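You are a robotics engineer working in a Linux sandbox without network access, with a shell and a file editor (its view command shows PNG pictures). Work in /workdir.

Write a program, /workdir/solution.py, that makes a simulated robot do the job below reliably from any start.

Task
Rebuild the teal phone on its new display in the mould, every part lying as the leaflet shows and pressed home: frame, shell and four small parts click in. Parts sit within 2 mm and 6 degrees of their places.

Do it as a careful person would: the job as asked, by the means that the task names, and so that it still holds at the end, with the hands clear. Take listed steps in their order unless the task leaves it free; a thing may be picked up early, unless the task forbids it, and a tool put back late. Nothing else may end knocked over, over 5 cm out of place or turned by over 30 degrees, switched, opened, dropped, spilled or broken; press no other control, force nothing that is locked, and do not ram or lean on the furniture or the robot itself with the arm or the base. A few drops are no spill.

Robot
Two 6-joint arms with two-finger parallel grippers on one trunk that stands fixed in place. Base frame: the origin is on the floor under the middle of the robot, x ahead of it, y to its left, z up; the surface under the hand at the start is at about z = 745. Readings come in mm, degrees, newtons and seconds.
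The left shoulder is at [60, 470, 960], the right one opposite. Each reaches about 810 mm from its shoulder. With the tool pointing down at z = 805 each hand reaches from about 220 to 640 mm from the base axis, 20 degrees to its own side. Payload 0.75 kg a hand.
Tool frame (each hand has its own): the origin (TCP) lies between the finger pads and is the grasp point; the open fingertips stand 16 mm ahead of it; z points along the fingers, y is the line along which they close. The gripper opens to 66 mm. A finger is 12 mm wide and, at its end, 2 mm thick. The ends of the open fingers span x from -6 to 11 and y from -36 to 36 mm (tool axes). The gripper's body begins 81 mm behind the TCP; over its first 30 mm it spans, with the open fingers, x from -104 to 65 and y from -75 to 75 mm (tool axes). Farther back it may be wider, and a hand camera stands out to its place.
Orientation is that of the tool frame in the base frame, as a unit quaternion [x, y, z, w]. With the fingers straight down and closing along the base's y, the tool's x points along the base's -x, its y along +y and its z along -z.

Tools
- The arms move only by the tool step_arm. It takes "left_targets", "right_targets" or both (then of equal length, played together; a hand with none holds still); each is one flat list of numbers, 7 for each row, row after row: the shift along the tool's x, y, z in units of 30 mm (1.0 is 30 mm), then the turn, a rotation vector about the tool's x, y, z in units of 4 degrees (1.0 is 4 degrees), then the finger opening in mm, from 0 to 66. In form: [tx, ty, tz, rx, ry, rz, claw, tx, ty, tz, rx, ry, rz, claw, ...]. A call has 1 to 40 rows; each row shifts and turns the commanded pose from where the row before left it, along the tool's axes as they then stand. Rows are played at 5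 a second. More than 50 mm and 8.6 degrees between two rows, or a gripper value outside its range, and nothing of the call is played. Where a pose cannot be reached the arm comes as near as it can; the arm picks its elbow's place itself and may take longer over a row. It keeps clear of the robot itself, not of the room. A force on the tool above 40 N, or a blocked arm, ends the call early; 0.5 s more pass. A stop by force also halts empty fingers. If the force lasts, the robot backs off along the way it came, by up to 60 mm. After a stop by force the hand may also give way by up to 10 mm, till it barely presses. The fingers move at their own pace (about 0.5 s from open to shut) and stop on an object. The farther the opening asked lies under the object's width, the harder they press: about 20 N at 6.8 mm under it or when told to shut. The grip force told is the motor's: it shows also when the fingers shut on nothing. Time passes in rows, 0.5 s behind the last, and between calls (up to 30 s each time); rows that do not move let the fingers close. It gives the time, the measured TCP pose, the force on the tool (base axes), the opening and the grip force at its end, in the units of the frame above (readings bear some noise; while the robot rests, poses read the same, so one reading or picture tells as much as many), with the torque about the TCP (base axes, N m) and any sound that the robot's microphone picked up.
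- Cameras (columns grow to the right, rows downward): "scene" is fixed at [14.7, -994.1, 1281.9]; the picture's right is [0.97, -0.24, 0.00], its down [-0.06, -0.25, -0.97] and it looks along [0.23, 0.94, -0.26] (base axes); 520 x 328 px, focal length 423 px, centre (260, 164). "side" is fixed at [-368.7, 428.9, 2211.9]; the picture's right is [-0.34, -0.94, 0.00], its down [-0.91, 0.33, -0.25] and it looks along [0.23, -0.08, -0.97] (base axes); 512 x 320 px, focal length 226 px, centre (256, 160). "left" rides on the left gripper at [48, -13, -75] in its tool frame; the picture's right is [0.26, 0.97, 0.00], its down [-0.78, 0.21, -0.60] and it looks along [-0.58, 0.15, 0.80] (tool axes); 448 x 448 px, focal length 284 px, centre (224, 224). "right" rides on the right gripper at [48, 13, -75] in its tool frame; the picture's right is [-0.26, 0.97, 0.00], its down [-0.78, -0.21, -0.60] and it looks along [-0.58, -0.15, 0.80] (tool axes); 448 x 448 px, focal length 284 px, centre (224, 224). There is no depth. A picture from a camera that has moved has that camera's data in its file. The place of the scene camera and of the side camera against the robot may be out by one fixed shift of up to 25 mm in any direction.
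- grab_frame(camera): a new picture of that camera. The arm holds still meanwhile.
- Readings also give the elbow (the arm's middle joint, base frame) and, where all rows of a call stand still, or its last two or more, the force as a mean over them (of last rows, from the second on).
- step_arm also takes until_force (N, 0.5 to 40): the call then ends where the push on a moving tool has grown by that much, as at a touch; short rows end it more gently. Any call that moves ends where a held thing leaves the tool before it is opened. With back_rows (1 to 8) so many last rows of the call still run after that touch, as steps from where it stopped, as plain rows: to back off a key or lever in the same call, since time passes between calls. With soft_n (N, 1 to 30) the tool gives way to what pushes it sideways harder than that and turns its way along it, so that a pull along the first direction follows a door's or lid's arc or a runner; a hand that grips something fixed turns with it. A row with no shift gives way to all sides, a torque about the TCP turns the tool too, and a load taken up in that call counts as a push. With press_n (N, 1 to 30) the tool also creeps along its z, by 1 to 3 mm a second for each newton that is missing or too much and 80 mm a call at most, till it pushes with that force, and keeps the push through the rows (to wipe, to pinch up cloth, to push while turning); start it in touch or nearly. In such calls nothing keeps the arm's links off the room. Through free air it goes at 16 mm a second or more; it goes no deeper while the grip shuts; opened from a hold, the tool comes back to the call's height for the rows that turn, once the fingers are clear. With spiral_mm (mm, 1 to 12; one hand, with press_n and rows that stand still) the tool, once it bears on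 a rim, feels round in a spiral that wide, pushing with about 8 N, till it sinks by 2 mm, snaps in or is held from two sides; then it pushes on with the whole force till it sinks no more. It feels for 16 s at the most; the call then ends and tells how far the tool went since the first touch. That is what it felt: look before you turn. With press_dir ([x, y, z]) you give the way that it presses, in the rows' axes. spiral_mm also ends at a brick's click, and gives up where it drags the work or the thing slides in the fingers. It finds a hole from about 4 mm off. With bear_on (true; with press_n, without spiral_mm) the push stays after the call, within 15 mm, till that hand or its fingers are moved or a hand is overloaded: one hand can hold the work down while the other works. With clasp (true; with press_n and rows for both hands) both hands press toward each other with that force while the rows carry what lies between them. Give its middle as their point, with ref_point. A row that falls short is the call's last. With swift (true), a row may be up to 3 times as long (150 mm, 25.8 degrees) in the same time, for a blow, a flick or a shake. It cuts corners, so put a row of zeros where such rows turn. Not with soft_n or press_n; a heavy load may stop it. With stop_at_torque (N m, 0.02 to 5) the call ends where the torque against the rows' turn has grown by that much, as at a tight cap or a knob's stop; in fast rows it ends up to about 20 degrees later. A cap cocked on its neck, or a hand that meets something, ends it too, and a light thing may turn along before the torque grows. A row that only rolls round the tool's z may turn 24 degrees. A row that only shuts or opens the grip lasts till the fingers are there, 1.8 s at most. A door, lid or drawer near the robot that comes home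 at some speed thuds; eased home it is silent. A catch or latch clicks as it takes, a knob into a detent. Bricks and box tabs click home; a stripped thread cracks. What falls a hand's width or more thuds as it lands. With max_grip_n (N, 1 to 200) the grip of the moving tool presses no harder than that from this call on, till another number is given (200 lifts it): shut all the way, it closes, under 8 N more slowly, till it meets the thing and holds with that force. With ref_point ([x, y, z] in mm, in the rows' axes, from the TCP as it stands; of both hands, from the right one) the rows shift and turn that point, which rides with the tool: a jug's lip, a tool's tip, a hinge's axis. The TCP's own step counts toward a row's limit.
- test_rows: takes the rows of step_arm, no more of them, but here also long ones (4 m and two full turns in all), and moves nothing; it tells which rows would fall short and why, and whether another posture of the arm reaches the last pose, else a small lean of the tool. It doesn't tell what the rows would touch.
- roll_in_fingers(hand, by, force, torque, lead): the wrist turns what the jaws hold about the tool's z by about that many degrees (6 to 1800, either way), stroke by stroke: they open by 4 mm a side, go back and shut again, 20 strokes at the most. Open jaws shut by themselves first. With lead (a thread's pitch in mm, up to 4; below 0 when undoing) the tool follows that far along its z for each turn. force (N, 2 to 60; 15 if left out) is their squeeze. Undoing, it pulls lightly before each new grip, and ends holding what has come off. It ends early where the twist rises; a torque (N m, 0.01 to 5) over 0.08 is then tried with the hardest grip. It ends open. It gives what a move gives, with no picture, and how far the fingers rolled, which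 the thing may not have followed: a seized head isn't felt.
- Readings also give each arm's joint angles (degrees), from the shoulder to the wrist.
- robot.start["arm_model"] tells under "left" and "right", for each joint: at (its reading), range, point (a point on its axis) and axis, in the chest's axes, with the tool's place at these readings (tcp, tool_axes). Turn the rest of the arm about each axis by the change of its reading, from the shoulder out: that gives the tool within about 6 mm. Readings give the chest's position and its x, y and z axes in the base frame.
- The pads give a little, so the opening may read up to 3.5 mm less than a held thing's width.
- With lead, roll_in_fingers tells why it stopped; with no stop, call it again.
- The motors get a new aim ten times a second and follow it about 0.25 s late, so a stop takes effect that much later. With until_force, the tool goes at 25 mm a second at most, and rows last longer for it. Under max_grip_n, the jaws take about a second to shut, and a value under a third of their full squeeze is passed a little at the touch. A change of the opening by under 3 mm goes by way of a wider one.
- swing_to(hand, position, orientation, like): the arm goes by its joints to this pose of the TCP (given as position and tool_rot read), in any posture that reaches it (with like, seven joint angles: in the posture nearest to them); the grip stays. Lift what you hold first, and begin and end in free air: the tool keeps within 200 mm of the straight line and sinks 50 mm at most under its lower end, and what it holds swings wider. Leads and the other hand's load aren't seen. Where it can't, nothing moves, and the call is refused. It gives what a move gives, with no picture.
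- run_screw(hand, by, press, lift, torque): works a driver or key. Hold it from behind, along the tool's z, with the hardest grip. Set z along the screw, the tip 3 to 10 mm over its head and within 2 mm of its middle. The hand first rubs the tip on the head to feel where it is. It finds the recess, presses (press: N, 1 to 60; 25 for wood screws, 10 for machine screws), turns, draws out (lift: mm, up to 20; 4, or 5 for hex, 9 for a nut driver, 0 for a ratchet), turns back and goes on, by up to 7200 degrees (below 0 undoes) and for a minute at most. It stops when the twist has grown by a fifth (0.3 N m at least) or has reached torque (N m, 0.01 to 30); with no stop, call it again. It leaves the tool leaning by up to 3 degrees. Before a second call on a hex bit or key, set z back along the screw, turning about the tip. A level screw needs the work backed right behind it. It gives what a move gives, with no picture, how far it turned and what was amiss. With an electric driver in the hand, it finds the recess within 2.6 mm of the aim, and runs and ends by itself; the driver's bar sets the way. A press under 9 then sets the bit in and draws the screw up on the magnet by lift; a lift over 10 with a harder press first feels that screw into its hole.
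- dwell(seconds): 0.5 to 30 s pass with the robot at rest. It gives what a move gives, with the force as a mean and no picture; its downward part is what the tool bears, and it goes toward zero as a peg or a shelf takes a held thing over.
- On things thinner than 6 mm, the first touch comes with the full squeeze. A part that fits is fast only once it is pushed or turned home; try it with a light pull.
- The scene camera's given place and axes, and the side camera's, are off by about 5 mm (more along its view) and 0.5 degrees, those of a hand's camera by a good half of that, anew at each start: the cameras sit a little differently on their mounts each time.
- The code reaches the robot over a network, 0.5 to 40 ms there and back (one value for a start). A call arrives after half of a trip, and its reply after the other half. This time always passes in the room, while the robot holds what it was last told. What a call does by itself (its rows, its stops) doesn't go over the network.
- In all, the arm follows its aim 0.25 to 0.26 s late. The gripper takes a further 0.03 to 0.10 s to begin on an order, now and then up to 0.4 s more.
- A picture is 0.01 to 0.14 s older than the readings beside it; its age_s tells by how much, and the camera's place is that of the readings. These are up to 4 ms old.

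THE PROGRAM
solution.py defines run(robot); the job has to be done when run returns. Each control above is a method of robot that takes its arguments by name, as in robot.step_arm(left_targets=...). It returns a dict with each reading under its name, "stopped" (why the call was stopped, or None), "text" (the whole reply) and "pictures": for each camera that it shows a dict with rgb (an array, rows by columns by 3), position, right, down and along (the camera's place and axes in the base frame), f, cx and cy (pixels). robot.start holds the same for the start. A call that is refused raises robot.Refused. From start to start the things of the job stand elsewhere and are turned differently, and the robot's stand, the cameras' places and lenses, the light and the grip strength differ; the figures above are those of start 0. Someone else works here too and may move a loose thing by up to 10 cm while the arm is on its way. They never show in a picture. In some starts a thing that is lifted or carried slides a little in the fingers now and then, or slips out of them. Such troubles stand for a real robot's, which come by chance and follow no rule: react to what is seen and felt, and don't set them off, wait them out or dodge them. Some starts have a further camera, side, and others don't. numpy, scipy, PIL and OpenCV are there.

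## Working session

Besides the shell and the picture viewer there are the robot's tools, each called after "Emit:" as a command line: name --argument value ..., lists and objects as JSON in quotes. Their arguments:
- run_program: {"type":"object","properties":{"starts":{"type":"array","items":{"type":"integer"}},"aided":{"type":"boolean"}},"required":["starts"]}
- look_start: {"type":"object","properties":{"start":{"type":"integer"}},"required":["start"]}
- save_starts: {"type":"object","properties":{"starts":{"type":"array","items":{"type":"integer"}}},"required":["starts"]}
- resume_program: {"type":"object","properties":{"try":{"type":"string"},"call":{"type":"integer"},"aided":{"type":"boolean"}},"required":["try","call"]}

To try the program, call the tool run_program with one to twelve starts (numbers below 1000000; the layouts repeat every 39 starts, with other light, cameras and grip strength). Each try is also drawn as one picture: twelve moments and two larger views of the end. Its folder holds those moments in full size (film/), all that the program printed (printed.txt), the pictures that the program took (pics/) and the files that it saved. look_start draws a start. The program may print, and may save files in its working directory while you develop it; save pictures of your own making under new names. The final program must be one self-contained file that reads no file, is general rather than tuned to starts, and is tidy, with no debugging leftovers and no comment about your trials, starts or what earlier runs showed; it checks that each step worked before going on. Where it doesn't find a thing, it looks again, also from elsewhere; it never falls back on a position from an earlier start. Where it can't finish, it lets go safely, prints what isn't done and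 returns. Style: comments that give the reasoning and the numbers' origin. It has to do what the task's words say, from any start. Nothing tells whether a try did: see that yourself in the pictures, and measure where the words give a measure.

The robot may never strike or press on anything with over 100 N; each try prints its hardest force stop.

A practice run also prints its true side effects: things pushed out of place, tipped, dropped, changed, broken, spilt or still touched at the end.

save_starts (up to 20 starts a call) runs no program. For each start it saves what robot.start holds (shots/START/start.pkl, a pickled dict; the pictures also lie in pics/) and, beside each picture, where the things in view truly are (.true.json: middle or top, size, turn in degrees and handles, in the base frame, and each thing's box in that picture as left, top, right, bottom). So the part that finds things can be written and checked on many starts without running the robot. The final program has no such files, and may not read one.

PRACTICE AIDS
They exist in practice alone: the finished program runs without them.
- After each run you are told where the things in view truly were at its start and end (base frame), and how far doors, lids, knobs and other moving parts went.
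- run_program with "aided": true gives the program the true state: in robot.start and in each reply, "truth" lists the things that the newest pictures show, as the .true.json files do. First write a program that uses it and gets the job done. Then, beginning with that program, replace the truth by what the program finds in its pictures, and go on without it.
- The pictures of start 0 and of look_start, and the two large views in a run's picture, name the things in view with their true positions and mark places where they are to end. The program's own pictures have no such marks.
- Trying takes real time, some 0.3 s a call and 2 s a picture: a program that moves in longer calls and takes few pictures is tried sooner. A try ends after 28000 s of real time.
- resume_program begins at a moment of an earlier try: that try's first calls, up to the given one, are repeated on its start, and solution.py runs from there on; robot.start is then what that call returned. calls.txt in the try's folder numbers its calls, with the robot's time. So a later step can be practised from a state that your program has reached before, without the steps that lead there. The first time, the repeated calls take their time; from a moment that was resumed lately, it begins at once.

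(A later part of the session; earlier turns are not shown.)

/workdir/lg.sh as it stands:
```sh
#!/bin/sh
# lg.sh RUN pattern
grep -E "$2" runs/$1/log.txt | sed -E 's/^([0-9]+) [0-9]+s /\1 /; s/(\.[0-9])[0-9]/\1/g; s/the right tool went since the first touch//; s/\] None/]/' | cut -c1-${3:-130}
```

```bash
cd /workdir && for s in 36 26 35 29; do echo == $s; ./lg.sh 038_start$s "shove|plough|STOP|stopp" 170 | head -70; done
```

```text
== 36
322 TEXT ['stopped (right hand): the held thing left the tool; the commanded pose is now the measured one'] stopped (right hand): the held thing left the tool; the comman
561   plough 1 3 [0.3 -0.3 0.0] [0.2 -0.1 0.0] [1.2 3.0 0.2] [0.0 -0.0 -0.4]
562   plough 2 3 [1.0 -0.4 0.0] [0.8 -0.4 0.0] [-0.2 -0.8 -1.1] [0.1 0.0 -0.3]
563   plough 3 3 [1.4 -1.0 0.0] [1.7 -1.0 0.0] [-1.4 0.4 0.1] [-0.0 -0.1 -0.5]
564   plough 4 3 [1.4 -1.0 0.0] [2.5 -1.7 0.0] [1.4 5.8 -1.5] [-0.0 0.0 0.0]
565   plough 5 3 [1.3 -1.1 -0.0] [3.4 -2.3 0.0] [0.7 5.2 -3.9] [0.1 0.0 0.2]
566   plough 6 3 [1.3 -0.9 -0.0] [4.2 -2.9 0.0] [-2.1 1.1 -3.1] [-0.0 0.0 0.1]
567   plough 7 3 [1.3 -1.0 -0.1] [5.0 -3.6 -0.0] [1.3 7.1 -1.5] [0.1 0.1 0.0]
568   plough 8 3 [1.3 -1.0 -0.0] [5.8 -4.2 -0.1] [-0.7 5.6 -0.9] [0.1 0.1 0.1]
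569   plough 9 3 [1.2 -1.0 -0.1] [6.6 -4.8 -0.1] [-4.1 0.3 0.1] [0.1 0.1 0.1]
570   plough 10 3 [1.2 -1.0 -0.1] [7.3 -5.5 -0.2] [-1.9 1.7 -0.9] [0.1 0.1 0.2]
571   plough 11 3 [1.1 -0.9 -0.1] [8.0 -6.0 -0.3] [-1.7 4.0 0.9] [0.2 0.1 0.3]
601   plough 1 3 [0.6 -0.2 -0.0] [0.3 -0.1 -0.0] [-1.2 -0.7 0.9] [-0.0 -0.1 -0.7]
602   plough 2 3 [1.1 -0.5 -0.1] [1.0 -0.4 -0.0] [-1.7 -2.1 0.6] [0.1 0.1 -0.9]
603   plough 3 3 [1.8 -0.6 -0.2] [2.1 -0.8 -0.2] [-4.6 -4.5 1.0] [-0.1 0.1 -0.5]
604   plough 4 3 [1.8 -0.6 -0.2] [3.2 -1.2 -0.3] [-3.9 -2.2 -0.5] [-0.0 0.1 -0.4]
605   plough 5 3 [1.7 -0.6 -0.3] [4.2 -1.6 -0.5] [-5.5 -4.1 0.5] [-0.0 0.1 -0.2]
606   plough 6 3 [1.7 -0.6 -0.2] [5.3 -2.0 -0.6] [-4.6 -2.3 0.0] [-0.0 0.1 -0.1]
607   plough 7 3 [1.7 -0.5 -0.2] [6.3 -2.3 -0.8] [-6.6 -4.9 1.3] [-0.0 0.1 -0.0]
608   plough 8 3 [1.1 -0.5 -0.3] [7.0 -2.6 -0.9] [-4.1 -2.0 2.2] [0.0 0.2 0.0]
609   plough 9 3 [1.1 -0.5 -0.3] [7.7 -3.0 -1.1] [-4.5 -2.4 1.8] [0.0 0.2 0.0]
610   plough 10 3 [0.6 -0.5 -0.3] [8.1 -3.3 -1.3] [-3.3 1.2 1.4] [0.1 0.1 -0.0]
611   plough 11 3 [0.1 -0.5 -0.4] [8.2 -3.6 -1.5] [-6.2 -4.8 1.1] [0.1 0.1 0.1]
640   plough 1 3 [0.6 -0.4 0.0] [0.3 -0.2 0.0] [2.3 3.9 -0.6] [-0.0 -0.0 -0.5]
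641   plough 2 3 [1.0 -0.1 -0.1] [0.9 -0.3 -0.0] [-2.5 -1.2 -0.2] [0.0 0.1 -0.9]
642   plough 3 3 [1.7 -0.4 -0.3] [2.0 -0.6 -0.2] [-4.7 -2.6 1.1] [-0.1 0.0 -0.7]
643   plough 4 3 [1.3 -0.6 -0.4] [2.8 -0.9 -0.5] [-2.4 -0.2 2.0] [0.0 0.0 -0.7]
644   plough 5 3 [1.3 -0.7 -0.3] [3.6 -1.4 -0.6] [-3.5 -2.4 3.8] [0.0 0.0 -0.4]
645   plough 6 3 [1.2 -0.7 -0.2] [4.4 -1.8 -0.8] [-3.1 -0.5 2.7] [0.0 0.0 -0.4]
646   plough 7 3 [1.1 -0.7 -0.2] [5.1 -2.2 -0.9] [-3.6 -1.3 2.3] [0.0 0.0 -0.2]
647   plough 8 3 [1.2 -0.7 -0.2] [5.8 -2.7 -1.0] [-3.9 -2.3 2.7] [0.0 0.1 -0.2]
648   plough 9 3 [1.2 -0.4 -0.2] [6.6 -2.9 -1.2] [-4.4 -1.5 1.7] [0.0 0.1 -0.2]
649   plough 10 3 [1.1 -0.3 -0.2] [7.2 -3.2 -1.3] [-5.9 -4.4 2.2] [0.0 0.1 0.1]
650   plough 11 3 [1.0 -0.4 -0.2] [7.9 -3.4 -1.5] [-7.4 -3.9 3.0] [0.1 0.2 0.0]
672 shove right (0, 0) 30.0 [160.6 -254.2] 4.4 0.1
673   plough 1 20 [0.8 1.1 0.4] [0.5 0.6 0.2] [-3.3 -5.0 2.2] [-0.1 0.2 0.1]
674   plough 2 20 [-0.8 7.1 2.0] [0.0 4.9 1.4] [-5.8 -11.8 3.9] [-0.8 0.4 0.5]
675   plough 3 20 [-3.8 5.9 1.7] [-2.3 8.5 2.5] [-5.4 -15.3 12.0] [-1.1 0.3 0.5]
676   plough 4 20 [-3.8 1.6 0.5] [-4.6 9.5 2.8] [-3.5 -12.4 6.6] [-0.8 0.2 -0.4]
677   plough 5 20 [-3.3 1.2 -0.8] [-6.6 10.3 2.3] [-2.3 -13.5 7.2] [-0.6 0.3 -0.0]
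678   plough 6 20 [-2.4 1.6 -1.3] [-8.1 11.2 1.5] [-1.9 -14.3 8.9] [-0.7 0.1 -0.0]
679   plough 7 20 [-0.2 -2.1 -1.2] [-8.2 9.9 0.7] [-3.3 -14.3 6.5] [-0.3 0.0 -0.1]
680   plough 8 20 [-0.4 1.5 -1.2] [-8.5 10.9 0.0] [-5.1 -15.5 7.7] [-0.8 0.3 -0.0]
681   plough 9 20 [-0.9 -0.0 -1.2] [-9.1 10.8 -0.6] [-4.2 -15.7 8.6] [-0.8 -0.0 0.2]
682   plough 10 20 [-1.0 -1.1 -1.0] [-9.7 10.2 -1.3] [-4.0 -16.9 10.9] [-0.7 -0.1 0.7]
683   plough 11 20 [-0.8 2.1 -0.8] [-10.2 11.5 -1.7] [-6.3 -17.7 10.8] [-0.8 0.0 0.6]
684   plough 12 20 [-1.0 -1.8 -0.6] [-10.9 10.3 -2.1] [-3.4 -14.7 7.2] [-0.5 -0.2 0.3]
685   plough 13 20 [-0.3 0.0 -0.5] [-11.1 10.4 -2.4] [-4.9 -17.2 10.3] [-0.6 -0.0 0.4]
686   plough 14 20 [-0.3 -0.0 -0.1] [-11.3 10.3 -2.6] [-4.5 -17.5 10.4] [-0.6 -0.0 0.5]
687   plough 15 20 [-0.3 0.1 -0.1] [-11.5 10.4 -2.7] [-5.1 -18.6 8.6] [-1.0 0.0 0.4]
688   plough 16 20 [-0.4 -0.8 0.0] [-11.8 9.9 -2.6] [-5.2 -17.5 10.0] [-0.7 -0.1 0.6]
689   plough 17 20 [-0.1 0.5 0.1] [-11.9 10.2 -2.6] [-3.8 -17.0 7.5] [-0.6 -0.1 0.5]
690   plough 18 20 [-0.3 0.1 0.3] [-12.1 10.3 -2.4] [-4.8 -17.5 8.0] [-0.7 -0.0 0.4]
691   plough 19 20 [0.9 -0.9 0.4] [-11.5 9.7 -2.1] [-4.7 -16.7 6.5] [-0.5 -0.1 0.2]
692   plough 20 20 [0.4 -0.6 0.2] [-11.2 9.3 -1.9] [-4.9 -17.3 7.2] [-0.9 0.0 0.1]
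710 shove left (90, 0) 30.0 [-0.3 -236.0] 2.0 -0.2
711   plough 1 27 [2.3 -0.6 1.2] [1.4 -0.3 0.7] [-3.9 5.7 1.0] [0.1 0.0 -0.2]
712   plough 2 27 [10.7 1.3 1.5] [7.8 0.4 1.7] [-8.5 6.1 3.7] [0.6 0.6 -0.2]
713   plough 3 27 [7.4 4.3 0.1] [12.3 3.0 1.7] [-9.0 5.3 2.4] [0.2 0.4 -1.4]
714   plough 4 27 [8.8 5.7 -1.1] [17.6 6.4 1.1] [-12.9 5.9 6.8] [0.1 0.7 -1.1]
715   plough 5 27 [5.8 5.9 -1.6] [21.1 10.0 0.1] [-14.6 4.3 9.6] [0.1 0.8 -1.3]
716   plough 6 27 [4.3 5.9 -2.5] [23.7 13.6 -1.4] [-14.7 4.1 10.5] [-0.0 0.8 -1.9]
717   plough 7 27 [5.9 6.2 -3.2] [27.3 17.4 -3.3] [-20.6 5.0 20.8] [-0.2 0.8 -2.6]
718   plough 8 27 [9.4 7.7 -4.3] [33.0 22.0 -5.9] [-24.7 10.4 27.8] [-0.2 1.0 -2.8]
719   plough 9 27 [-4.7 5.6 -4.6] [30.1 25.4 -8.7] [-17.5 0.7 21.0] [-1.2 0.3 -0.7]
720   plough 10 27 [4.2 5.9 -4.6] [32.6 28.9 -11.6] [-23.0 2.8 26.5] [-1.2 0.3 -0.6]
721 TEXT ['stops so far: 1, the hardest at 43 N', 'stopped (left hand): the force on the tool passed its limit at 43 N (the readings are from after the stop); the command
721 TROUBLE bring stopped (left hand): the force on the tool passed its limit at 43 N (the readings are from after the stop); the commanded pose is now the measured one
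739 shove left (90, 0) 30.0 [-0.3 -159.5] 0.6 0.2
740   plough 1 19 [2.5 -0.2 0.5] [1.5 -0.1 0.3] [-5.8 5.4 2.3] [0.2 0.2 -0.5]
== 26
283 TEXT ['stopped (left hand): the held thing left the tool; the commanded pose is now the measured one'] stopped (left hand): the held thing left the tool; the commande
589 shove right (0, 10) 28.0 [212.1 -300.2] 3.0 0.0
590   plough 1 25 [1.6 1.8 1.3] [0.9 1.1 0.8] [-3.2 -4.6 2.3] [-0.1 0.3 0.0]
591   plough 2 25 [-2.5 7.7 1.9] [-0.5 5.7 2.0] [-5.2 -10.5 3.9] [-0.8 0.4 0.1]
592   plough 3 25 [-6.3 7.1 1.9] [-4.3 10.1 3.1] [-3.2 -10.1 1.9] [-1.1 0.3 -0.1]
593   plough 4 25 [-1.3 1.8 1.0] [-5.1 11.2 3.8] [-3.3 -9.2 0.8] [-1.1 0.2 -0.7]
594   plough 5 25 [-1.1 -0.5 0.6] [-5.8 10.9 4.1] [-3.1 -12.5 4.3] [-0.7 0.2 -0.5]
595   plough 6 25 [0.3 -1.1 -0.1] [-5.6 10.2 4.0] [-3.1 -10.3 2.7] [-0.8 0.3 -0.4]
596   plough 7 25 [0.3 -0.5 -0.0] [-5.4 9.8 4.0] [-3.3 -11.3 1.3] [-0.8 0.3 -0.1]
597   plough 8 25 [0.1 -0.0 -0.3] [-5.3 9.8 3.7] [-4.0 -11.6 2.4] [-0.7 -0.0 -0.0]
598   plough 9 25 [0.3 0.2 0.0] [-5.1 9.9 3.7] [-4.1 -10.1 1.4] [-0.9 0.0 0.4]
599   plough 10 25 [-0.3 0.3 -0.0] [-5.3 10.1 3.7] [-3.3 -11.3 2.0] [-0.9 0.0 0.5]
600   plough 11 25 [-0.7 0.1 0.2] [-5.8 10.2 3.9] [-4.1 -10.1 1.9] [-0.7 0.0 0.1]
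601   plough 12 25 [0.6 -0.2 0.4] [-5.4 10.1 4.2] [-4.9 -11.5 1.6] [-0.9 0.1 0.2]
602   plough 13 25 [-0.7 0.1 -0.0] [-5.8 10.2 4.2] [-4.1 -10.5 1.0] [-1.0 0.1 0.4]
603   plough 14 25 [-0.3 -0.5 0.4] [-6.0 9.8 4.4] [-3.7 -12.6 2.9] [-0.7 -0.0 0.4]
604   plough 15 25 [1.0 -0.6 -0.5] [-5.4 9.4 4.1] [-4.0 -11.3 2.2] [-1.0 0.1 0.4]
605   plough 16 25 [-0.8 -0.4 -0.0] [-5.9 9.1 4.1] [-4.8 -12.6 2.2] [-0.9 -0.0 0.3]
606   plough 17 25 [-1.6 0.0 -0.4] [-6.9 9.2 3.8] [-3.8 -13.6 1.8] [-0.9 -0.1 0.4]
607   plough 18 25 [-0.8 -0.0 -0.1] [-7.4 9.1 3.7] [-4.6 -12.7 2.6] [-0.7 -0.0 0.4]
608   plough 19 25 [0.5 0.6 -0.4] [-7.1 9.5 3.4] [-4.0 -13.9 0.9] [-1.0 0.1 0.4]
609   plough 20 25 [-0.1 0.2 0.3] [-7.2 9.7 3.6] [-4.5 -13.1 2.5] [-1.0 -0.2 0.2]
610   plough 21 25 [-0.1 -0.5 -0.4] [-7.2 9.3 3.4] [-4.9 -14.9 2.3] [-0.6 -0.1 0.2]
611   plough 22 25 [-1.5 0.3 -0.0] [-8.2 9.5 3.3] [-5.2 -14.4 2.2] [-1.1 -0.0 0.1]
612   plough 23 25 [-1.5 -0.3 -0.6] [-9.1 9.3 2.9] [-5.6 -14.4 2.4] [-0.7 -0.1 -0.0]
613   plough 24 25 [-0.4 -0.1 -0.3] [-9.4 9.3 2.7] [-5.4 -16.0 2.1] [-0.6 -0.1 0.1]
614   plough 25 25 [-0.8 0.0 0.0] [-9.9 9.3 2.7] [-5.4 -15.4 1.1] [-0.7 -0.1 0.1]
636 shove left (90, 10) 10.9 [-0.3 -300.1] 0.7 0.0
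637   plough 1 33 [4.6 -0.6 0.9] [2.7 -0.3 0.5] [-4.9 4.6 1.3] [0.2 0.4 -0.5]
638   plough 2 33 [10.7 2.0 0.4] [9.1 0.8 0.8] [-9.8 5.1 3.0] [0.7 1.1 -0.7]
639   plough 3 33 [4.3 3.6 0.2] [11.7 3.0 1.0] [-9.8 3.3 5.5] [0.4 0.7 -1.0]
640   plough 4 33 [5.1 3.4 -0.3] [14.9 5.1 0.8] [-11.5 4.5 4.5] [0.4 0.9 -1.5]
641   plough 5 33 [4.5 3.8 -1.1] [17.6 7.4 0.1] [-14.1 4.5 8.4] [0.4 0.9 -2.0]
642   plough 6 33 [2.2 3.1 -1.5] [18.9 9.2 -0.8] [-16.3 4.4 11.5] [0.0 1.0 -1.2]
643   plough 7 33 [4.6 3.9 -2.3] [21.7 11.6 -2.2] [-18.3 4.5 15.6] [0.2 1.3 -1.5]
644   plough 8 33 [9.2 4.9 -2.9] [27.3 14.6 -4.0] [-22.9 7.0 27.2] [0.3 1.9 -2.2]
645   plough 9 33 [-1.7 6.7 -3.7] [26.2 18.6 -6.2] [-20.0 3.2 21.9] [-0.1 1.5 0.4]
646   plough 10 33 [5.9 6.2 -4.1] [29.8 22.4 -8.7] [-20.1 -2.8 22.5] [-0.1 1.5 0.1]
647   plough 11 33 [-5.0 3.2 -4.0] [26.8 24.4 -11.2] [-23.2 5.8 28.7] [-0.9 0.9 -1.4]
648 TEXT ['stops so far: 1, the hardest at 40 N', 'stopped (left hand): the force on the tool passed its limit at 40 N (the readings are from after the stop); the command
648 TROUBLE bring stopped (left hand): the force on the tool passed its limit at 40 N (the readings are from after the stop); the commanded pose is now the measured one
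666 shove left (90, 0) 30.0 [-0.9 -200.0] -1.3 -0.2
667   plough 1 23 [2.4 -0.6 1.1] [1.4 -0.4 0.6] [-6.0 4.3 1.9] [0.1 0.2 -0.0]
668   plough 2 23 [8.4 2.2 1.4] [6.5 0.9 1.5] [-7.6 4.5 1.6] [0.5 0.9 -0.4]
669   plough 3 23 [7.3 4.5 1.1] [10.9 3.6 2.2] [-11.5 4.1 4.5] [0.4 0.8 -1.0]
670   plough 4 23 [5.0 5.1 -0.4] [13.9 6.7 1.9] [-13.6 4.3 14.4] [0.5 0.8 -1.0]
671   plough 5 23 [-6.0 0.1 -0.9] [10.3 6.8 1.4] [-7.2 2.0 1.5] [-0.0 0.4 -1.4]
672   plough 6 23 [1.7 0.2 -1.1] [11.3 6.9 0.7] [-12.8 6.0 7.5] [0.2 0.5 -1.4]
673   plough 7 23 [5.3 2.9 -1.9] [14.6 8.7 -0.4] [-18.1 10.2 17.5] [0.2 0.9 -1.1]
674   plough 8 23 [-0.4 5.2 -2.6] [14.3 11.9 -2.0] [-14.4 4.7 10.1] [-0.2 0.6 -0.1]
675   plough 9 23 [6.9 5.7 -2.8] [18.4 15.4 -3.7] [-20.1 7.4 18.1] [-0.0 1.1 -0.6]
676   plough 10 23 [3.2 6.4 -3.3] [20.3 19.3 -5.7] [-16.0 3.3 10.7] [-0.4 0.8 -2.3]
677   plough 11 23 [-0.7 6.7 -3.7] [19.9 23.3 -8.0] [-19.6 3.9 20.9] [-0.9 0.3 -1.7]
678 TEXT ['stops so far: 2, the hardest at 40 N', 'stopped (left hand): the force on the tool passed its limit at 40 N (the readings are from after the stop); the command
678 TROUBLE bring stopped (left hand): the force on the tool passed its limit at 40 N (the readings are from after the stop); the commanded pose is now the measured one
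696 shove left (90, 0) 30.0 [2.4 -108.8] -3.2 0.3
697   plough 1 14 [1.2 -0.6 0.3] [0.7 -0.3 0.2] [-7.0 5.0 2.3] [0.2 0.3 -0.1]
698   plough 2 14 [7.3 1.9 1.1] [5.1 0.8 0.9] [-8.2 6.4 3.2] [0.5 0.7 -0.2]
699   plough 3 14 [7.0 6.0 0.7] [9.3 4.4 1.3] [-8.8 5.1 1.5] [0.3 0.7 -0.6]
700   plough 4 14 [5.0 6.7 -1.0] [12.4 8.5 0.7] [-17.2 5.0 11.5] [0.2 0.9 -1.2]
701   plough 5 14 [4.0 7.5 -2.1] [14.8 13.0 -0.5] [-16.6 5.9 12.4] [-0.0 0.6 -1.6]
702   plough 6 14 [3.2 8.5 -3.4] [16.8 18.2 -2.5] [-19.3 5.4 14.2] [-0.3 0.3 -1.8]
703   plough 7 14 [5.5 8.5 -4.6] [20.1 23.3 -5.3] [-20.2 3.4 15.7] [-0.4 0.7 -1.9]
704   plough 8 14 [2.1 7.5 -4.2] [21.4 27.8 -7.9] [-19.8 4.3 16.4] [-0.7 0.4 -2.8]
705   plough 9 14 [-0.7 6.0 -4.4] [20.9 31.5 -10.6] [-19.4 1.3 17.9] [-0.9 0.1 -2.1]
706   plough 10 14 [4.1 6.0 -4.0] [23.4 35.1 -13.0] [-27.0 6.7 25.5] [-0.8 0.6 -2.7]
707   plough 11 14 [-0.9 5.3 -4.3] [22.8 38.3 -15.6] [-21.1 1.3 22.7] [-1.1 0.1 -1.7]
708 TEXT ['stops so far: 3, the hardest at 40 N', 'stopped (left hand): the force on the tool passed its limit at 40 N (the readings are from after the stop); the command
708 TROUBLE bring stopped (left hand): the force on the tool passed its limit at 40 N (the readings are from after the stop); the commanded pose is now the measured one
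727 shove left (90, 0) 30.0 [4.0 -25.9] -2.7 -0.7
== 35
857 shove right (0, 0) 30.0 [153.7 -227.5] 3.9 -0.4
858   plough 1 19 [1.1 2.3 1.0] [0.6 1.4 0.6] [-3.2 -6.0 1.3] [-0.4 0.2 -0.0]
859   plough 2 19 [0.0 6.5 2.1] [0.6 5.3 1.9] [-4.9 -11.9 4.1] [-1.0 0.6 0.4]
860   plough 3 19 [-2.6 3.7 1.1] [-0.8 7.5 2.6] [-3.5 -10.9 0.6] [-1.1 0.5 0.3]
861   plough 4 19 [-3.4 3.2 0.7] [-2.9 9.5 3.0] [-4.1 -11.9 4.1] [-1.1 0.2 0.1]
862   plough 5 19 [-2.6 1.0 -0.3] [-4.4 10.1 2.8] [-4.0 -12.1 5.7] [-0.8 0.2 0.0]
863   plough 6 19 [-1.9 0.5 -0.9] [-5.6 10.4 2.3] [-3.2 -11.3 2.1] [-0.7 0.0 -0.0]
864   plough 7 19 [-1.7 0.2 -0.9] [-6.7 10.6 1.7] [-4.6 -13.6 7.0] [-0.6 0.0 0.0]
865   plough 8 19 [-1.2 0.5 -0.8] [-7.4 10.9 1.2] [-4.5 -14.2 7.8] [-0.9 0.0 -0.1]
866   plough 9 19 [-0.3 -1.4 -0.9] [-7.6 10.0 0.6] [-4.9 -14.6 6.7] [-0.5 -0.0 -0.0]
867   plough 10 19 [-0.0 0.1 -0.7] [-7.7 10.1 0.2] [-5.6 -14.8 9.4] [-0.5 -0.0 0.2]
868   plough 11 19 [-0.2 1.0 -0.6] [-7.8 10.8 -0.1] [-6.4 -17.6 10.7] [-0.8 -0.0 0.2]
869   plough 12 19 [-0.0 -0.5 -0.6] [-7.8 10.5 -0.5] [-5.5 -16.1 8.7] [-0.6 -0.1 0.3]
870   plough 13 19 [-0.3 0.0 -0.5] [-8.0 10.5 -0.8] [-6.4 -17.6 10.7] [-0.8 -0.1 0.3]
871   plough 14 19 [-0.5 -1.2 -0.7] [-8.4 9.7 -1.3] [-5.0 -16.2 8.6] [-0.6 -0.2 0.5]
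872   plough 15 19 [-0.3 1.1 -0.1] [-8.6 10.4 -1.4] [-6.1 -17.2 9.8] [-0.9 0.2 0.4]
873   plough 16 19 [-0.6 -0.1 -0.0] [-9.0 10.3 -1.4] [-5.8 -16.1 8.8] [-0.7 0.0 0.3]
874   plough 17 19 [-0.4 0.2 -0.1] [-9.3 10.4 -1.5] [-6.2 -16.8 7.7] [-0.8 0.0 0.2]
875   plough 18 19 [-0.6 -1.1 -0.1] [-9.6 9.7 -1.6] [-5.4 -18.3 10.2] [-0.7 -0.1 0.1]
876   plough 19 19 [-0.1 -0.3 -0.2] [-9.7 9.5 -1.7] [-6.9 -17.7 8.8] [-0.8 -0.2 0.0]
895 shove left (90, 0) 30.0 [-0.4 -207.9] 0.6 -0.3
896   plough 1 24 [2.3 -1.0 1.1] [1.3 -0.6 0.6] [-4.3 5.7 2.7] [0.1 0.1 0.0]
897   plough 2 24 [10.2 1.3 1.7] [7.5 0.1 1.6] [-8.6 7.3 3.9] [0.6 0.5 -0.0]
898   plough 3 24 [9.0 4.2 0.0] [13.0 2.7 1.7] [-8.2 5.0 2.2] [0.6 0.9 -0.7]
899   plough 4 24 [10.6 5.8 -1.3] [19.3 6.2 0.8] [-15.3 7.3 11.4] [0.3 0.9 -0.3]
900   plough 5 24 [4.5 6.2 -2.0] [22.0 9.9 -0.3] [-14.5 7.0 9.7] [-0.1 0.7 -1.8]
901   plough 6 24 [-6.1 1.6 -2.3] [18.3 10.9 -1.7] [-8.0 1.4 7.0] [-0.5 0.4 -1.5]
902   plough 7 24 [2.4 1.3 -1.8] [19.8 11.8 -2.7] [-15.1 7.4 13.9] [-0.2 0.6 -1.6]
903   plough 8 24 [8.7 2.8 -2.3] [25.1 13.5 -4.1] [-20.2 10.5 19.8] [-0.0 1.1 -2.1]
904 TEXT ['stops so far: 1, the hardest at 40 N', 'stopped (left hand): the force on the tool passed its limit at 40 N (the readings are from after the stop); the command
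904 TROUBLE bring stopped (left hand): the force on the tool passed its limit at 40 N (the readings are from after the stop); the commanded pose is now the measured one
922 shove left (90, 0) 30.0 [-0.5 -152.4] -1.6 0.1
923   plough 1 19 [0.7 -0.7 0.3] [0.4 -0.4 0.2] [-3.5 4.5 2.2] [0.1 0.0 -0.0]
924   plough 2 19 [8.6 0.3 0.0] [5.6 -0.2 0.2] [-10.3 10.8 8.4] [0.9 0.7 -0.3]
925   plough 3 19 [10.4 5.4 -0.4] [11.9 3.0 0.0] [-14.4 7.9 11.6] [0.4 0.7 -0.0]
926   plough 4 19 [10.6 8.5 -1.1] [18.2 8.2 -0.6] [-15.4 8.4 12.0] [0.2 0.8 -0.7]
927   plough 5 19 [7.2 8.6 -1.6] [22.6 13.4 -1.6] [-15.9 4.4 12.1] [-0.0 0.9 -1.9]
928   plough 6 19 [-6.8 2.8 -1.7] [18.5 15.1 -2.7] [-10.3 1.1 7.7] [-0.5 0.3 -1.8]
929   plough 7 19 [1.5 2.6 -1.6] [19.4 16.7 -3.7] [-11.3 0.8 12.4] [-0.5 0.3 -1.9]
930   plough 8 19 [8.7 2.4 -1.8] [24.7 18.2 -4.8] [-20.4 9.3 18.6] [-0.0 1.1 -2.5]
931   plough 9 19 [-1.2 4.2 -2.1] [23.9 20.8 -6.1] [-16.4 4.7 15.3] [-0.6 0.6 -1.6]
932   plough 10 19 [6.4 4.1 -2.5] [27.8 23.2 -7.6] [-21.6 7.8 19.0] [-0.2 1.1 -2.0]
933   plough 11 19 [2.3 4.3 -1.8] [29.2 25.9 -8.8] [-23.3 9.3 22.6] [-0.7 0.9 -2.8]
934 TEXT ['stops so far: 2, the hardest at 40 N', 'stopped (left hand): the force on the tool passed its limit at 40 N (the readings are from after the stop); the command
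934 TROUBLE bring stopped (left hand): the force on the tool passed its limit at 40 N (the readings are from after the stop); the commanded pose is now the measured one
952 shove left (90, 0) 30.0 [3.9 -65.3] -3.8 -0.0
953   plough 1 10 [-0.0 -0.2 -0.3] [-0.0 -0.1 -0.1] [-5.2 5.6 1.8] [-0.0 -0.1 0.2]
954   plough 2 10 [6.8 0.5 -0.3] [4.1 0.1 -0.3] [-11.1 10.8 6.9] [0.4 0.5 -0.9]
955   plough 3 10 [8.9 5.7 -1.3] [9.4 3.6 -1.2] [-14.5 11.1 11.5] [0.5 0.6 -0.8]
956   plough 4 10 [9.0 9.3 -2.0] [14.9 9.2 -2.4] [-18.5 9.3 18.6] [0.0 0.7 -0.8]
957   plough 5 10 [7.3 10.9 -2.7] [19.4 15.8 -4.0] [-16.9 7.0 12.6] [-0.3 0.5 -1.9]
958   plough 6 10 [7.3 11.7 -3.3] [23.7 22.8 -6.1] [-20.2 6.9 15.9] [-0.5 0.7 -2.5]
959   plough 7 10 [2.4 9.8 -3.7] [25.2 28.7 -8.3] [-16.0 2.5 12.4] [-0.9 0.5 -3.2]
960   plough 8 10 [9.6 9.8 -3.7] [31.0 34.6 -10.6] [-21.8 5.1 19.0] [-1.0 1.0 -3.7]
961   plough 9 10 [-4.6 4.0 -3.2] [28.2 37.0 -12.6] [-17.6 2.2 17.3] [-1.7 0.2 -3.3]
962   plough 10 10 [2.7 3.9 -3.1] [29.9 39.4 -14.4] [-20.7 5.7 20.0] [-1.5 0.6 -3.7]
963   plough 11 10 [2.7 3.9 -3.0] [31.6 41.7 -16.3] [-22.6 4.6 23.1] [-1.5 0.7 -3.9]
964   plough 12 10 [2.6 3.9 -3.0] [33.1 44.1 -18.1] [-24.6 5.3 23.8] [-1.5 0.7 -3.9]
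965   plough 13 10 [2.5 3.9 -2.9] [34.6 46.5 -19.8] [-25.9 5.7 26.8] [-1.5 0.7 -3.8]
== 29
546 shove right (0, 5) 29.0 [192.1 -217.8] 1.6 0.1
547   plough 1 23 [0.8 0.9 0.6] [0.5 0.5 0.3] [-2.5 -3.9 2.4] [-0.1 0.1 0.2]
548   plough 2 23 [-0.3 7.3 1.1] [0.2 4.9 1.0] [-6.3 -11.7 8.4] [-1.0 0.6 -0.2]
549   plough 3 23 [-2.3 1.6 1.0] [-1.0 5.9 1.6] [-5.7 -11.6 3.9] [-0.5 0.0 0.0]
550   plough 4 23 [-1.1 1.9 0.8] [-1.7 7.0 2.1] [-4.4 -10.6 3.6] [-0.6 0.1 -0.2]
551   plough 5 23 [-2.1 2.7 -0.3] [-3.0 8.7 1.9] [-3.5 -12.4 7.0] [-0.9 0.3 0.1]
552   plough 6 23 [-1.9 0.2 -0.2] [-4.2 8.9 1.8] [-5.2 -12.2 8.9] [-0.7 0.2 -0.3]
553   plough 7 23 [-2.5 1.0 -0.4] [-5.7 9.5 1.5] [-5.7 -14.9 12.4] [-0.7 0.0 -0.0]
554   plough 8 23 [-2.4 0.6 -0.3] [-7.2 9.9 1.3] [-3.7 -14.8 9.1] [-0.6 -0.0 -0.2]
555   plough 9 23 [-1.1 -0.3 -0.4] [-7.9 9.7 1.0] [-4.1 -12.9 6.6] [-0.4 -0.0 -0.4]
556   plough 10 23 [0.0 -0.7 -0.1] [-7.9 9.2 1.0] [-4.0 -11.0 4.9] [-0.6 -0.0 -0.5]
557   plough 11 23 [0.0 1.1 -0.3] [-7.8 9.9 0.7] [-4.3 -15.1 7.7] [-0.8 0.1 -0.1]
558   plough 12 23 [-0.2 -0.3 -0.6] [-8.0 9.7 0.4] [-5.0 -16.6 12.4] [-0.7 -0.0 0.1]
559   plough 13 23 [-1.0 0.0 -0.5] [-8.6 9.8 0.1] [-3.3 -9.5 1.5] [-0.8 -0.1 0.3]
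560   plough 14 23 [0.3 -1.0 -0.3] [-8.4 9.1 -0.0] [-3.2 -14.2 4.9] [-0.7 0.1 -0.2]
561   plough 15 23 [-0.2 0.9 -0.2] [-8.5 9.7 -0.1] [-5.1 -14.5 6.8] [-0.6 0.0 0.0]
562   plough 16 23 [-0.1 0.0 -0.4] [-8.6 9.7 -0.4] [-4.1 -15.4 5.9] [-0.7 -0.0 0.1]
563   plough 17 23 [-0.2 -1.4 -0.3] [-8.8 8.9 -0.6] [-5.8 -15.6 6.5] [-0.7 -0.0 0.1]
564   plough 18 23 [-0.5 -0.5 -0.3] [-9.1 8.5 -0.7] [-4.5 -16.8 7.6] [-0.7 -0.0 0.2]
565   plough 19 23 [-0.6 1.0 -0.5] [-9.5 9.2 -1.1] [-5.7 -15.2 7.4] [-0.7 -0.0 0.3]
566   plough 20 23 [0.0 -0.9 0.0] [-9.4 8.6 -1.0] [-4.4 -15.2 5.3] [-0.2 -0.0 -0.2]
567   plough 21 23 [-0.0 -0.0 -0.1] [-9.5 8.6 -1.1] [-6.0 -16.8 6.9] [-0.4 0.0 -0.0]
568   plough 22 23 [0.6 -0.9 0.0] [-9.1 8.1 -1.1] [-6.6 -19.0 7.4] [-0.5 -0.0 -0.3]
569   plough 23 23 [-0.1 -0.3 -0.0] [-9.2 7.9 -1.1] [-6.5 -18.3 4.8] [-0.5 -0.0 0.0]
587 shove left (90, 0) 30.0 [1.3 -191.5] 0.3 0.0
588   plough 1 23 [1.5 -1.2 1.2] [0.9 -0.7 0.7] [-4.4 5.0 1.7] [0.2 0.2 -0.2]
589   plough 2 23 [8.6 1.0 1.5] [6.1 -0.1 1.6] [-7.0 4.4 0.5] [0.6 0.7 -0.5]
590   plough 3 23 [9.4 3.6 0.5] [11.8 2.0 1.9] [-13.5 5.2 8.4] [0.5 1.0 -0.8]
591   plough 4 23 [-4.1 0.7 -0.1] [9.2 2.5 1.8] [-5.7 4.0 2.1] [-0.1 0.5 -0.9]
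592   plough 5 23 [3.4 1.4 -0.4] [11.3 3.4 1.6] [-11.8 7.9 7.1] [0.1 0.7 -1.1]
593   plough 6 23 [7.0 3.8 -1.3] [15.6 5.6 0.8] [-15.1 8.1 14.4] [0.1 1.0 -1.1]
594   plough 7 23 [4.9 5.9 -2.2] [18.6 9.2 -0.5] [-15.8 4.1 13.8] [-0.1 1.0 -1.7]
595   plough 8 23 [6.2 7.0 -2.8] [22.4 13.5 -2.2] [-19.9 5.3 17.4] [-0.2 0.8 -2.2]
596   plough 9 23 [7.5 7.9 -3.5] [26.9 18.2 -4.3] [-23.0 7.2 22.0] [-0.3 1.1 -1.7]
597   plough 10 23 [-1.5 6.6 -3.5] [25.9 22.2 -6.4] [-19.7 2.2 22.2] [-0.9 0.7 -1.0]
598   plough 11 23 [6.9 6.7 -3.5] [30.1 26.3 -8.6] [-25.4 6.0 26.7] [-0.9 1.0 -1.0]
599 TEXT ['stops so far: 1, the hardest at 40 N', 'stopped (left hand): the force on the tool passed its limit at 40 N (the readings are from after the stop); the command
599 TROUBLE bring stopped (left hand): the force on the tool passed its limit at 40 N (the readings are from after the stop); the commanded pose is now the measured one
617 shove left (90, 0) 30.0 [0.3 -92.3] -1.4 -0.2
618   plough 1 13 [0.8 -1.4 1.4] [0.4 -0.8 0.8] [-5.2 5.2 1.6] [0.2 0.1 -0.2]
619   plough 2 13 [7.6 0.7 1.7] [5.0 -0.4 1.8] [-10.7 7.1 4.7] [0.5 0.8 -0.5]
620   plough 3 13 [8.0 4.8 0.6] [9.9 2.4 2.2] [-9.5 5.7 2.4] [0.4 0.9 -0.7]
621   plough 4 13 [6.0 6.3 -0.7] [13.6 6.2 1.7] [-13.6 5.9 10.6] [0.1 0.8 -0.7]
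622   plough 5 13 [4.9 7.4 -2.2] [16.5 10.7 0.4] [-14.1 4.2 5.7] [-0.1 1.0 -1.0]
623   plough 6 13 [6.0 7.6 -3.2] [20.2 15.3 -1.5] [-17.8 4.5 14.0] [-0.2 1.0 -1.5]
624   plough 7 13 [4.6 8.4 -3.8] [23.0 20.4 -3.8] [-22.2 7.8 21.4] [-0.6 0.9 -2.3]
625   plough 8 13 [-0.3 7.2 -3.9] [22.8 24.8 -6.1] [-19.1 4.5 18.4] [-1.0 0.4 -2.3]
626   plough 9 13 [6.4 6.7 -3.9] [26.6 28.8 -8.5] [-24.3 7.0 23.4] [-0.7 0.8 -2.8]
627 TEXT ['stops so far: 2, the hardest at 40 N', 'stopped (left hand): the force on the tool passed its limit at 40 N (the readings are from after the stop); the command
627 TROUBLE bring stopped (left hand): the force on the tool passed its limit at 40 N (the readings are from after the stop); the commanded pose is now the measured one
645 shove left (90, 0) 30.0 [4.8 -23.9] -3.6 0.1
646   plough 1 6 [0.4 -0.5 0.2] [0.2 -0.3 0.1] [-6.7 5.3 2.5] [-0.1 -0.0 -0.0]
647   plough 2 6 [4.4 0.9 0.5] [2.9 0.2 0.4] [-9.2 6.4 3.1] [0.2 0.3 -1.0]
648   plough 3 6 [6.8 4.4 1.0] [7.0 2.9 1.0] [-10.9 5.9 3.2] [0.3 0.4 -1.0]
649   plough 4 6 [6.1 5.9 0.5] [10.8 6.4 1.4] [-11.7 5.2 2.2] [0.1 0.9 -1.3]
650   plough 5 6 [3.5 6.2 -1.1] [12.9 10.3 0.7] [-13.1 4.5 5.9] [-0.0 0.6 -1.3]
651   plough 6 6 [3.4 6.4 -2.4] [14.9 14.1 -0.7] [-15.5 5.0 8.6] [-0.1 0.3 -1.7]
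652   plough 7 6 [0.8 5.7 -3.1] [15.4 17.6 -2.6] [0.3 -8.1 1.2] [-0.5 0.4 -1.6]
```

```bash
cd /workdir && cat src/f_hand.py
```

```text
# ---------------------------------------------------------------- the hands

# A finger as the hand camera shows it: tool x, distance out from the finger's inner face, tool z.
FINGER_EDGES = np.array([[(14.61, 15.36, -15), (8.08, 2.78, 15.83)], [(8.38, 0.02, 15.83), (-1.53, 0.02, 15.91)],
                         [(-1.53, 0.02, 15.91), (-17.7, 4.44, -30)]])
FINGER_BODY = np.array([(8.4, 0, 15.9), (8.1, 2.8, 15.9), (-1.5, 0, 15.9), (-1.5, 2.8, 15.9),
                        (22.4, 6.6, -52), (22.4, 30.5, -52), (-25.7, 6.6, -52), (-25.7, 30.5, -52)])
TIP = np.array([3.4, 0, 15.9])  # midway between the fingertips' ends


def on_finger(points, side, opening):
    return (points + (0, opening / 2, 0)) * (1, side, 1)


@cache
def fingers_and_body(opening, shut):
    """Points in the tool that fill the room which the fingers sweep between two openings, and the body's front."""
    points = [(x, side * y, TIP[2] - up) for up in (0, 4, 8, 14, 22, 32) for side in (-1, 1)
              for x in np.linspace(-1.5 - 0.35 * up, 8.4 + 0.21 * up, 5)
              for y in np.linspace(shut / 2, opening / 2 + 2.8 + 0.41 * up, 5)]
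    return np.r_[points, lifted(lattice(175, 156, 6) - (19.5, 0), -75)]


def gripping(place, yaw, height=0, lean=0):
    """The tool's pose with its fingertips at this height over a place."""
    return place @ flat(z=height, yaw=yaw) @ pose(axes=turn((0, lean, 0)) @ DOWN) @ pose(-TIP)


class Hand(Arm):
    """An arm with its camera, and what it has learnt from its pictures.

    The readings are off by millimetres and degrees, mostly because each joint's zero is off. A Kalman filter
    follows these six errors together with the stations' places (x, y, z and yaw each). The waist's error is taken
    as nil, so each hand has places of its own."""

    def __init__(self, robot, side):
        super().__init__(robot, side)
        self.mount = inv(self.pose) @ View(robot.start['pictures'][side]).told
        self.bias, self.place, self.unsure = np.zeros(6), {}, set()  # unsure: stations that must be sought anew
        self.doubt = spread(0, 0.6, 0.6, 2.5, 2.5, 4, *[0] * 4 * len(STATIONS))
        self.free = []  # the upward force read (the joints' friction) at each step of a free descent
        self.local = np.eye(4)  # what the last picture showed beyond the joints' errors

    @property
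    def tool(self):
        """Where the tool truly is."""
        return self.local @ self.forward(self.joints(self.pose) + self.bias)

    @property
    def tip(self):
        return carry(self.tool, TIP)

    def look(self):
        self.local = np.eye(4)
        reply = self.robot.grab_frame(camera=self.side)
        self.listen(reply)
        view = View(reply['pictures'][self.side], self.tool @ self.mount)
        for side in (-1, 1):
            view.hide(carry(self.tool, on_finger(FINGER_BODY, side, self.opening)))
        view.opening, view.fingers = self.grip, view.hidden.copy()
        if self.part:
            view.hide(corners(self.part, self.tool @ self.held))
        return view

    def loosen(self, station, shift, yaw, height=0):
        """Allow for a station having moved by about so much."""
        k = 6 + 4 * STATIONS.index(station)
        self.doubt[k:k + 4, k:k + 4] += spread(shift, shift, height, yaw)

    def fix(self, view, station, bodies):
        """Learn from a picture of a station, given as bodies in its own axes. Tells whether it was recognised."""
        pivot, place, k = pose(self.tip), self.place[station], 6 + 4 * STATIONS.index(station)
        effect = np.zeros((6, len(self.doubt)))  # how the station seems to move with each unknown
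        effect[:, :6] = -self.gearing(self.joints(self.pose) + self.bias, self.tip)
        effect[:3, k:k + 3], effect[5, k + 3] = np.eye(3), 1
        effect[:3, k + 3] = np.cross((0, 0, np.pi / 180), self.tip - place[:3, 3])
        leeway = effect @ self.doubt @ effect.T + spread(0.3, 0.3, 0.3, 0.15, 0.15, 0.15)
        pixels = 2 * np.sqrt(np.trace(leeway[:3, :3])) * view.focal / (view.camera[2, 3] - TABLE) + 3
        reaches = [reach for reach in (16, 9) if reach < 1.5 * pixels] + [5, 2]
        fit = align([view], [(slabs, place @ at) for slabs, at in bodies], range(len(bodies)), pivot, leeway, reaches)
        seen = twist(inv(pivot) @ fit.motion @ pivot)
        log('fix', station, reaches[0], fit.share, fit.count, seen, 'sd', np.sqrt(np.diag(fit.doubt)))
        view.entry.update(station=station, cam=inv(fit.motion @ place) @ view.camera, bodies=bodies, share=fit.share)
        if fit.share < 0.42 or fit.count < 12:
            return False
        gain = self.doubt @ effect.T @ np.linalg.inv(leeway)
        step, tool = gain @ seen, inv(fit.motion @ place) @ self.tool
        # Large steps are good only to first order, and the joints' errors change a little with posture.
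        self.doubt += spread(*0.1 * step) - gain @ (leeway - fit.doubt) @ gain.T
        self.doubt[1:6, 1:6] += 0.01 ** 2 * np.eye(5)
        self.bias += step[:6]
        for name, change in zip(STATIONS, step[6:].reshape(-1, 4)):
            if name in self.place:
                self.place[name] = flat(*self.place[name][:3, 3] + change[:3], yaw_of(self.place[name]) + change[3])
        self.local = np.eye(4)
        self.local = self.place[station] @ tool @ inv(self.tool)
        view.camera = self.tool @ self.mount
        return True

    def calibrate(self, views):
        """Fit the camera's place on the hand to the fingers' outlines. Gives the share of them that it explains."""
        steps = np.linspace(0.12, 0.88, 12)[:, None, None]
        samples = (FINGER_EDGES[:, 0] * (1 - steps) + FINGER_EDGES[:, 1] * steps).reshape(-1, 3)
        ahead = samples + 0.01 * np.tile(FINGER_EDGES[:, 1] - FINGER_EDGES[:, 0], (len(steps), 1))
        prior, change = np.diag(1 / np.square([3, 3, 3, 0.3, 0.3, 0.3])), np.zeros(6)
        for reach in (30, 20, 12, 6, 3, 3):
            slopes, found = [], []
            for view, side in ((view, side) for view in views for side in (-1, 1)):
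                def pixels(points, extra=0):
                    return view.pixels(carry(inv(self.mount @ untwist(change + extra)), on_finger(points, side, view.opening)))
                at = pixels(samples)
                normals = (pixels(ahead) - at)[:, ::-1] * (-side, side)
                normals /= norm(normals, axis=1, keepdims=True)
                shift, strength = dark_edge(view.image, at, normals, reach)
                keep = (strength > 1.2) & np.all((at > 2) & (at < view.size - 3), 1)
                slopes.append(np.array([((pixels(samples, k) - at) * normals).sum(1) * 100 for k in np.eye(6) / 100]).T[keep])
                found.append(shift[keep])
            slopes, found, step = np.concatenate(slopes), np.concatenate(found), np.zeros(6)
            for width in np.geomspace(reach, max(reach / 8, 0.3), 8):
                weighted = slopes.T / (1 + ((found - slopes @ step) / width) ** 2) / width ** 2
                step = np.linalg.solve(weighted @ slopes + prior, weighted @ found - prior @ change)
            change += step
        share = np.sum(np.abs(found - slopes @ step) < 0.5) / (2 * len(views) * len(samples))
        if share > 0.75:
            self.mount = self.mount @ untwist(change)
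        return share

    def aim(self, goal, start=None):
        """The command that brings the tool to goal: each joint leads by its friction, the way it turns from start."""
        joints = self.joints(inv(self.local) @ goal)
        way = joints - self.joints(inv(self.local) @ (self.tool if start is None else start))
        return self.forward(self.weightless(joints - self.bias) + STICTION * np.clip(way / 0.1, -1, 1))

    def go(self, goal):
        self.swing(self.aim(goal))

    def travel(self, goal, clear=TABLE + 110, pace=45, **options):
        """Go to a pose far off, keeping the fingertips at least this high on the way."""
        command, start, rows = self.command, self.tool, []
        for stop in (flat(z=max(0, clear - self.tip[2])) @ start, flat(z=max(0, clear - carry(goal, TIP)[2])) @ goal, goal):
            if norm(twist(inv(start) @ stop)) > 1e-6:
                rows += self.line(self.aim(stop, start), pace)
                self.command, start = rows[-1], stop
        self.command = command
        self.play(rows + rows[-1:], **options)

    def fingers(self, opening, force=200):
        self.grip = float(np.clip(opening, 0, 66))
        self.play([self.command], max_grip_n=force)

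    def bearings(self, tool):
        """Level directions at a tool pose, inward and sideways, and how far the tool goes each way for a mm of descent.

        On this slant shoulder, elbow and waist all keep turning one way, so none of them sticks. Going inward
        at twice the rate, the shoulder would stand still."""
        wrist = carry(tool, (0, 0, -HAND))
        outward, reach = self.outward(wrist), norm((wrist - self.shoulder)[:2])
        elbow_alone = np.tan(np.arccos(min(reach / (norm(UPPER_ARM) + FOREARM), 0.97)))
        return np.array([-outward, self.mirror * np.cross((0, 0, 1), outward)]), np.array([min(0.3, elbow_alone / 2), 0.2])

    def slant(self, tool):
        ways, rates = self.bearings(tool)
        return rates @ ways - (0, 0, 1)

    def above(self, goal, height):
        return flat(*-height * self.slant(goal)) @ goal

    def edge_down(self, drop, aside):
        """One short step down, and as nearly so far aside as no joint has to turn back for."""
        ways, rates = self.bearings(self.tool)
        self.swing(flat(*np.clip(ways @ aside, 0, 2.2 * drop * rates) @ ways - (0, 0, drop)) @ self.command)

    def run_in(self, goal, height):
        """Come down from some 15 mm higher to this height over goal, which takes up the slack in the joints."""
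        self.go(self.above(goal, height + 7))
        self.go(self.above(goal, height))
        self.free = [self.force[2]]

    def bearing(self):
        """How hard the hand bears on something. Friction alone reads as about 2.4 N on the way down."""
        return self.force[2] - np.clip(np.median(self.free), 2, 3.5)

    def creep(self, goal, height=0, slanting=True):
        """Come down towards goal, to this height over it or until something bears or clicks. Gives the height left."""
        target, sounds = carry(goal, TIP), self.sounds
        slant = self.slant(goal) if slanting else np.array([0, 0, -1])
        for _ in range(25):
            left = self.tip[2] - target[2]
            if left < height + 0.35 or self.bearing() > 2.5 or self.sounds > sounds:
                break
            if slanting and left > 2:
                self.free.append(self.force[2])
            drop = np.clip(0.55 * (left - height), 0.9, 4)
            self.edge_down(drop, drop * slant + 0.7 * (target - left * slant - self.tip))
        return self.tip[2] - target[2]

    def push(self, most):
        """Push straight down, harder by 1.5 N at a time, until a clip is heard or the hand bears with this force."""
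        sounds = self.sounds
        for _ in range(8):
            if self.sounds == sounds and self.bearing() < most:
                torques = -1.5 * self.gearing(self.joints(self.pose), carry(self.pose, TIP))[2] * 180 / np.pi / 1000
                self.swing(self.forward(self.joints(self.command) + torques / STIFFNESS))
                log('  press', self.bearing())

    def relax(self):
        """Take every joint's command back to the middle of its stiction: the hand stays, and no push is left."""
        self.swing(self.forward(self.weightless(self.joints(self.pose))))

    def haul(self, motion, press):
        """Press on what the fingertips touch, and slide it over the table by this motion."""
        goal = motion @ self.tool
        self.play([self.command] * 2, press_n=press)
        self.play(self.line(self.aim(goal), 10) + [self.aim(goal)] * 8, press_n=press)
        for _ in range(3):
            miss = (goal - self.tool)[:2, 3]
            log('slid', miss, self.force, self.opening)
            if norm(miss) < 12:
                break
            further = flat(*0.8 * miss) @ self.command
            self.play(self.line(further, 5) + [further] * 10, press_n=press)
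        self.relax()  # the arm is wound up by some 30 mm, and would spring on when lifted

    def plough(self, goal, tolerance):
        """Go to a pose against a drag. This winds the arm up, so each short step makes up for what the last one lacked."""
        start, lead = self.tool, np.zeros(3)
        change, way = twist(inv(start) @ goal), carry(goal, TIP) - self.tip
        count = int(norm(way) / 10) + 3
        for k in range(1, count + 9):
            tool = start @ untwist(min(k / count, 1) * change)
            self.swing(flat(*lead) @ self.aim(tool))
            miss = carry(tool, TIP) - self.tip
            lead += 0.6 * miss
            log('  plough', k, count, miss, lead, self.force, turn_of(self.tool @ inv(tool)))
            if norm(lead) > 60 or k >= count and miss @ way < tolerance * norm(way):
                break
        self.relax()

    def rise(self, height):
        """Go up from the relaxed state. The first millimetres are by shoulder and wrist alone, which is straightest."""
        start, step = self.tip[2], np.array([0, -0.4, 0, 0, 0.35, 0])
        joints = self.joints(self.command) - STICTION * (0, 1, 0, 0, 0, 0)
        for count in range(1, 5):
            self.swing(self.forward(joints + step * count))
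            if self.tip[2] > start + 4:
                break
        self.swing(flat(z=start + height - self.tip[2]) @ self.forward(self.joints(self.command) - STICTION * (0, 0, 1, 0, 0, 0)))

    def vantage(self, point, distance):
        """A tool pose that shows point in the free part of the picture, leaning outward as far as reach demands."""
        outward = self.outward(point)
        ray = self.mount[:3, :3] @ (0, -0.3, 1)
        for lean in range(0, 60, 5):
            axes = turn((0, 0, np.degrees(np.arctan2(outward[1], outward[0])))) @ turn((0, -lean, 0)) @ DOWN
            tool = pose(point - axes @ (self.mount[:3, 3] + distance * ray / norm(ray)), axes)
            if self.spare(tool) > 35:
                break
        return tool
```

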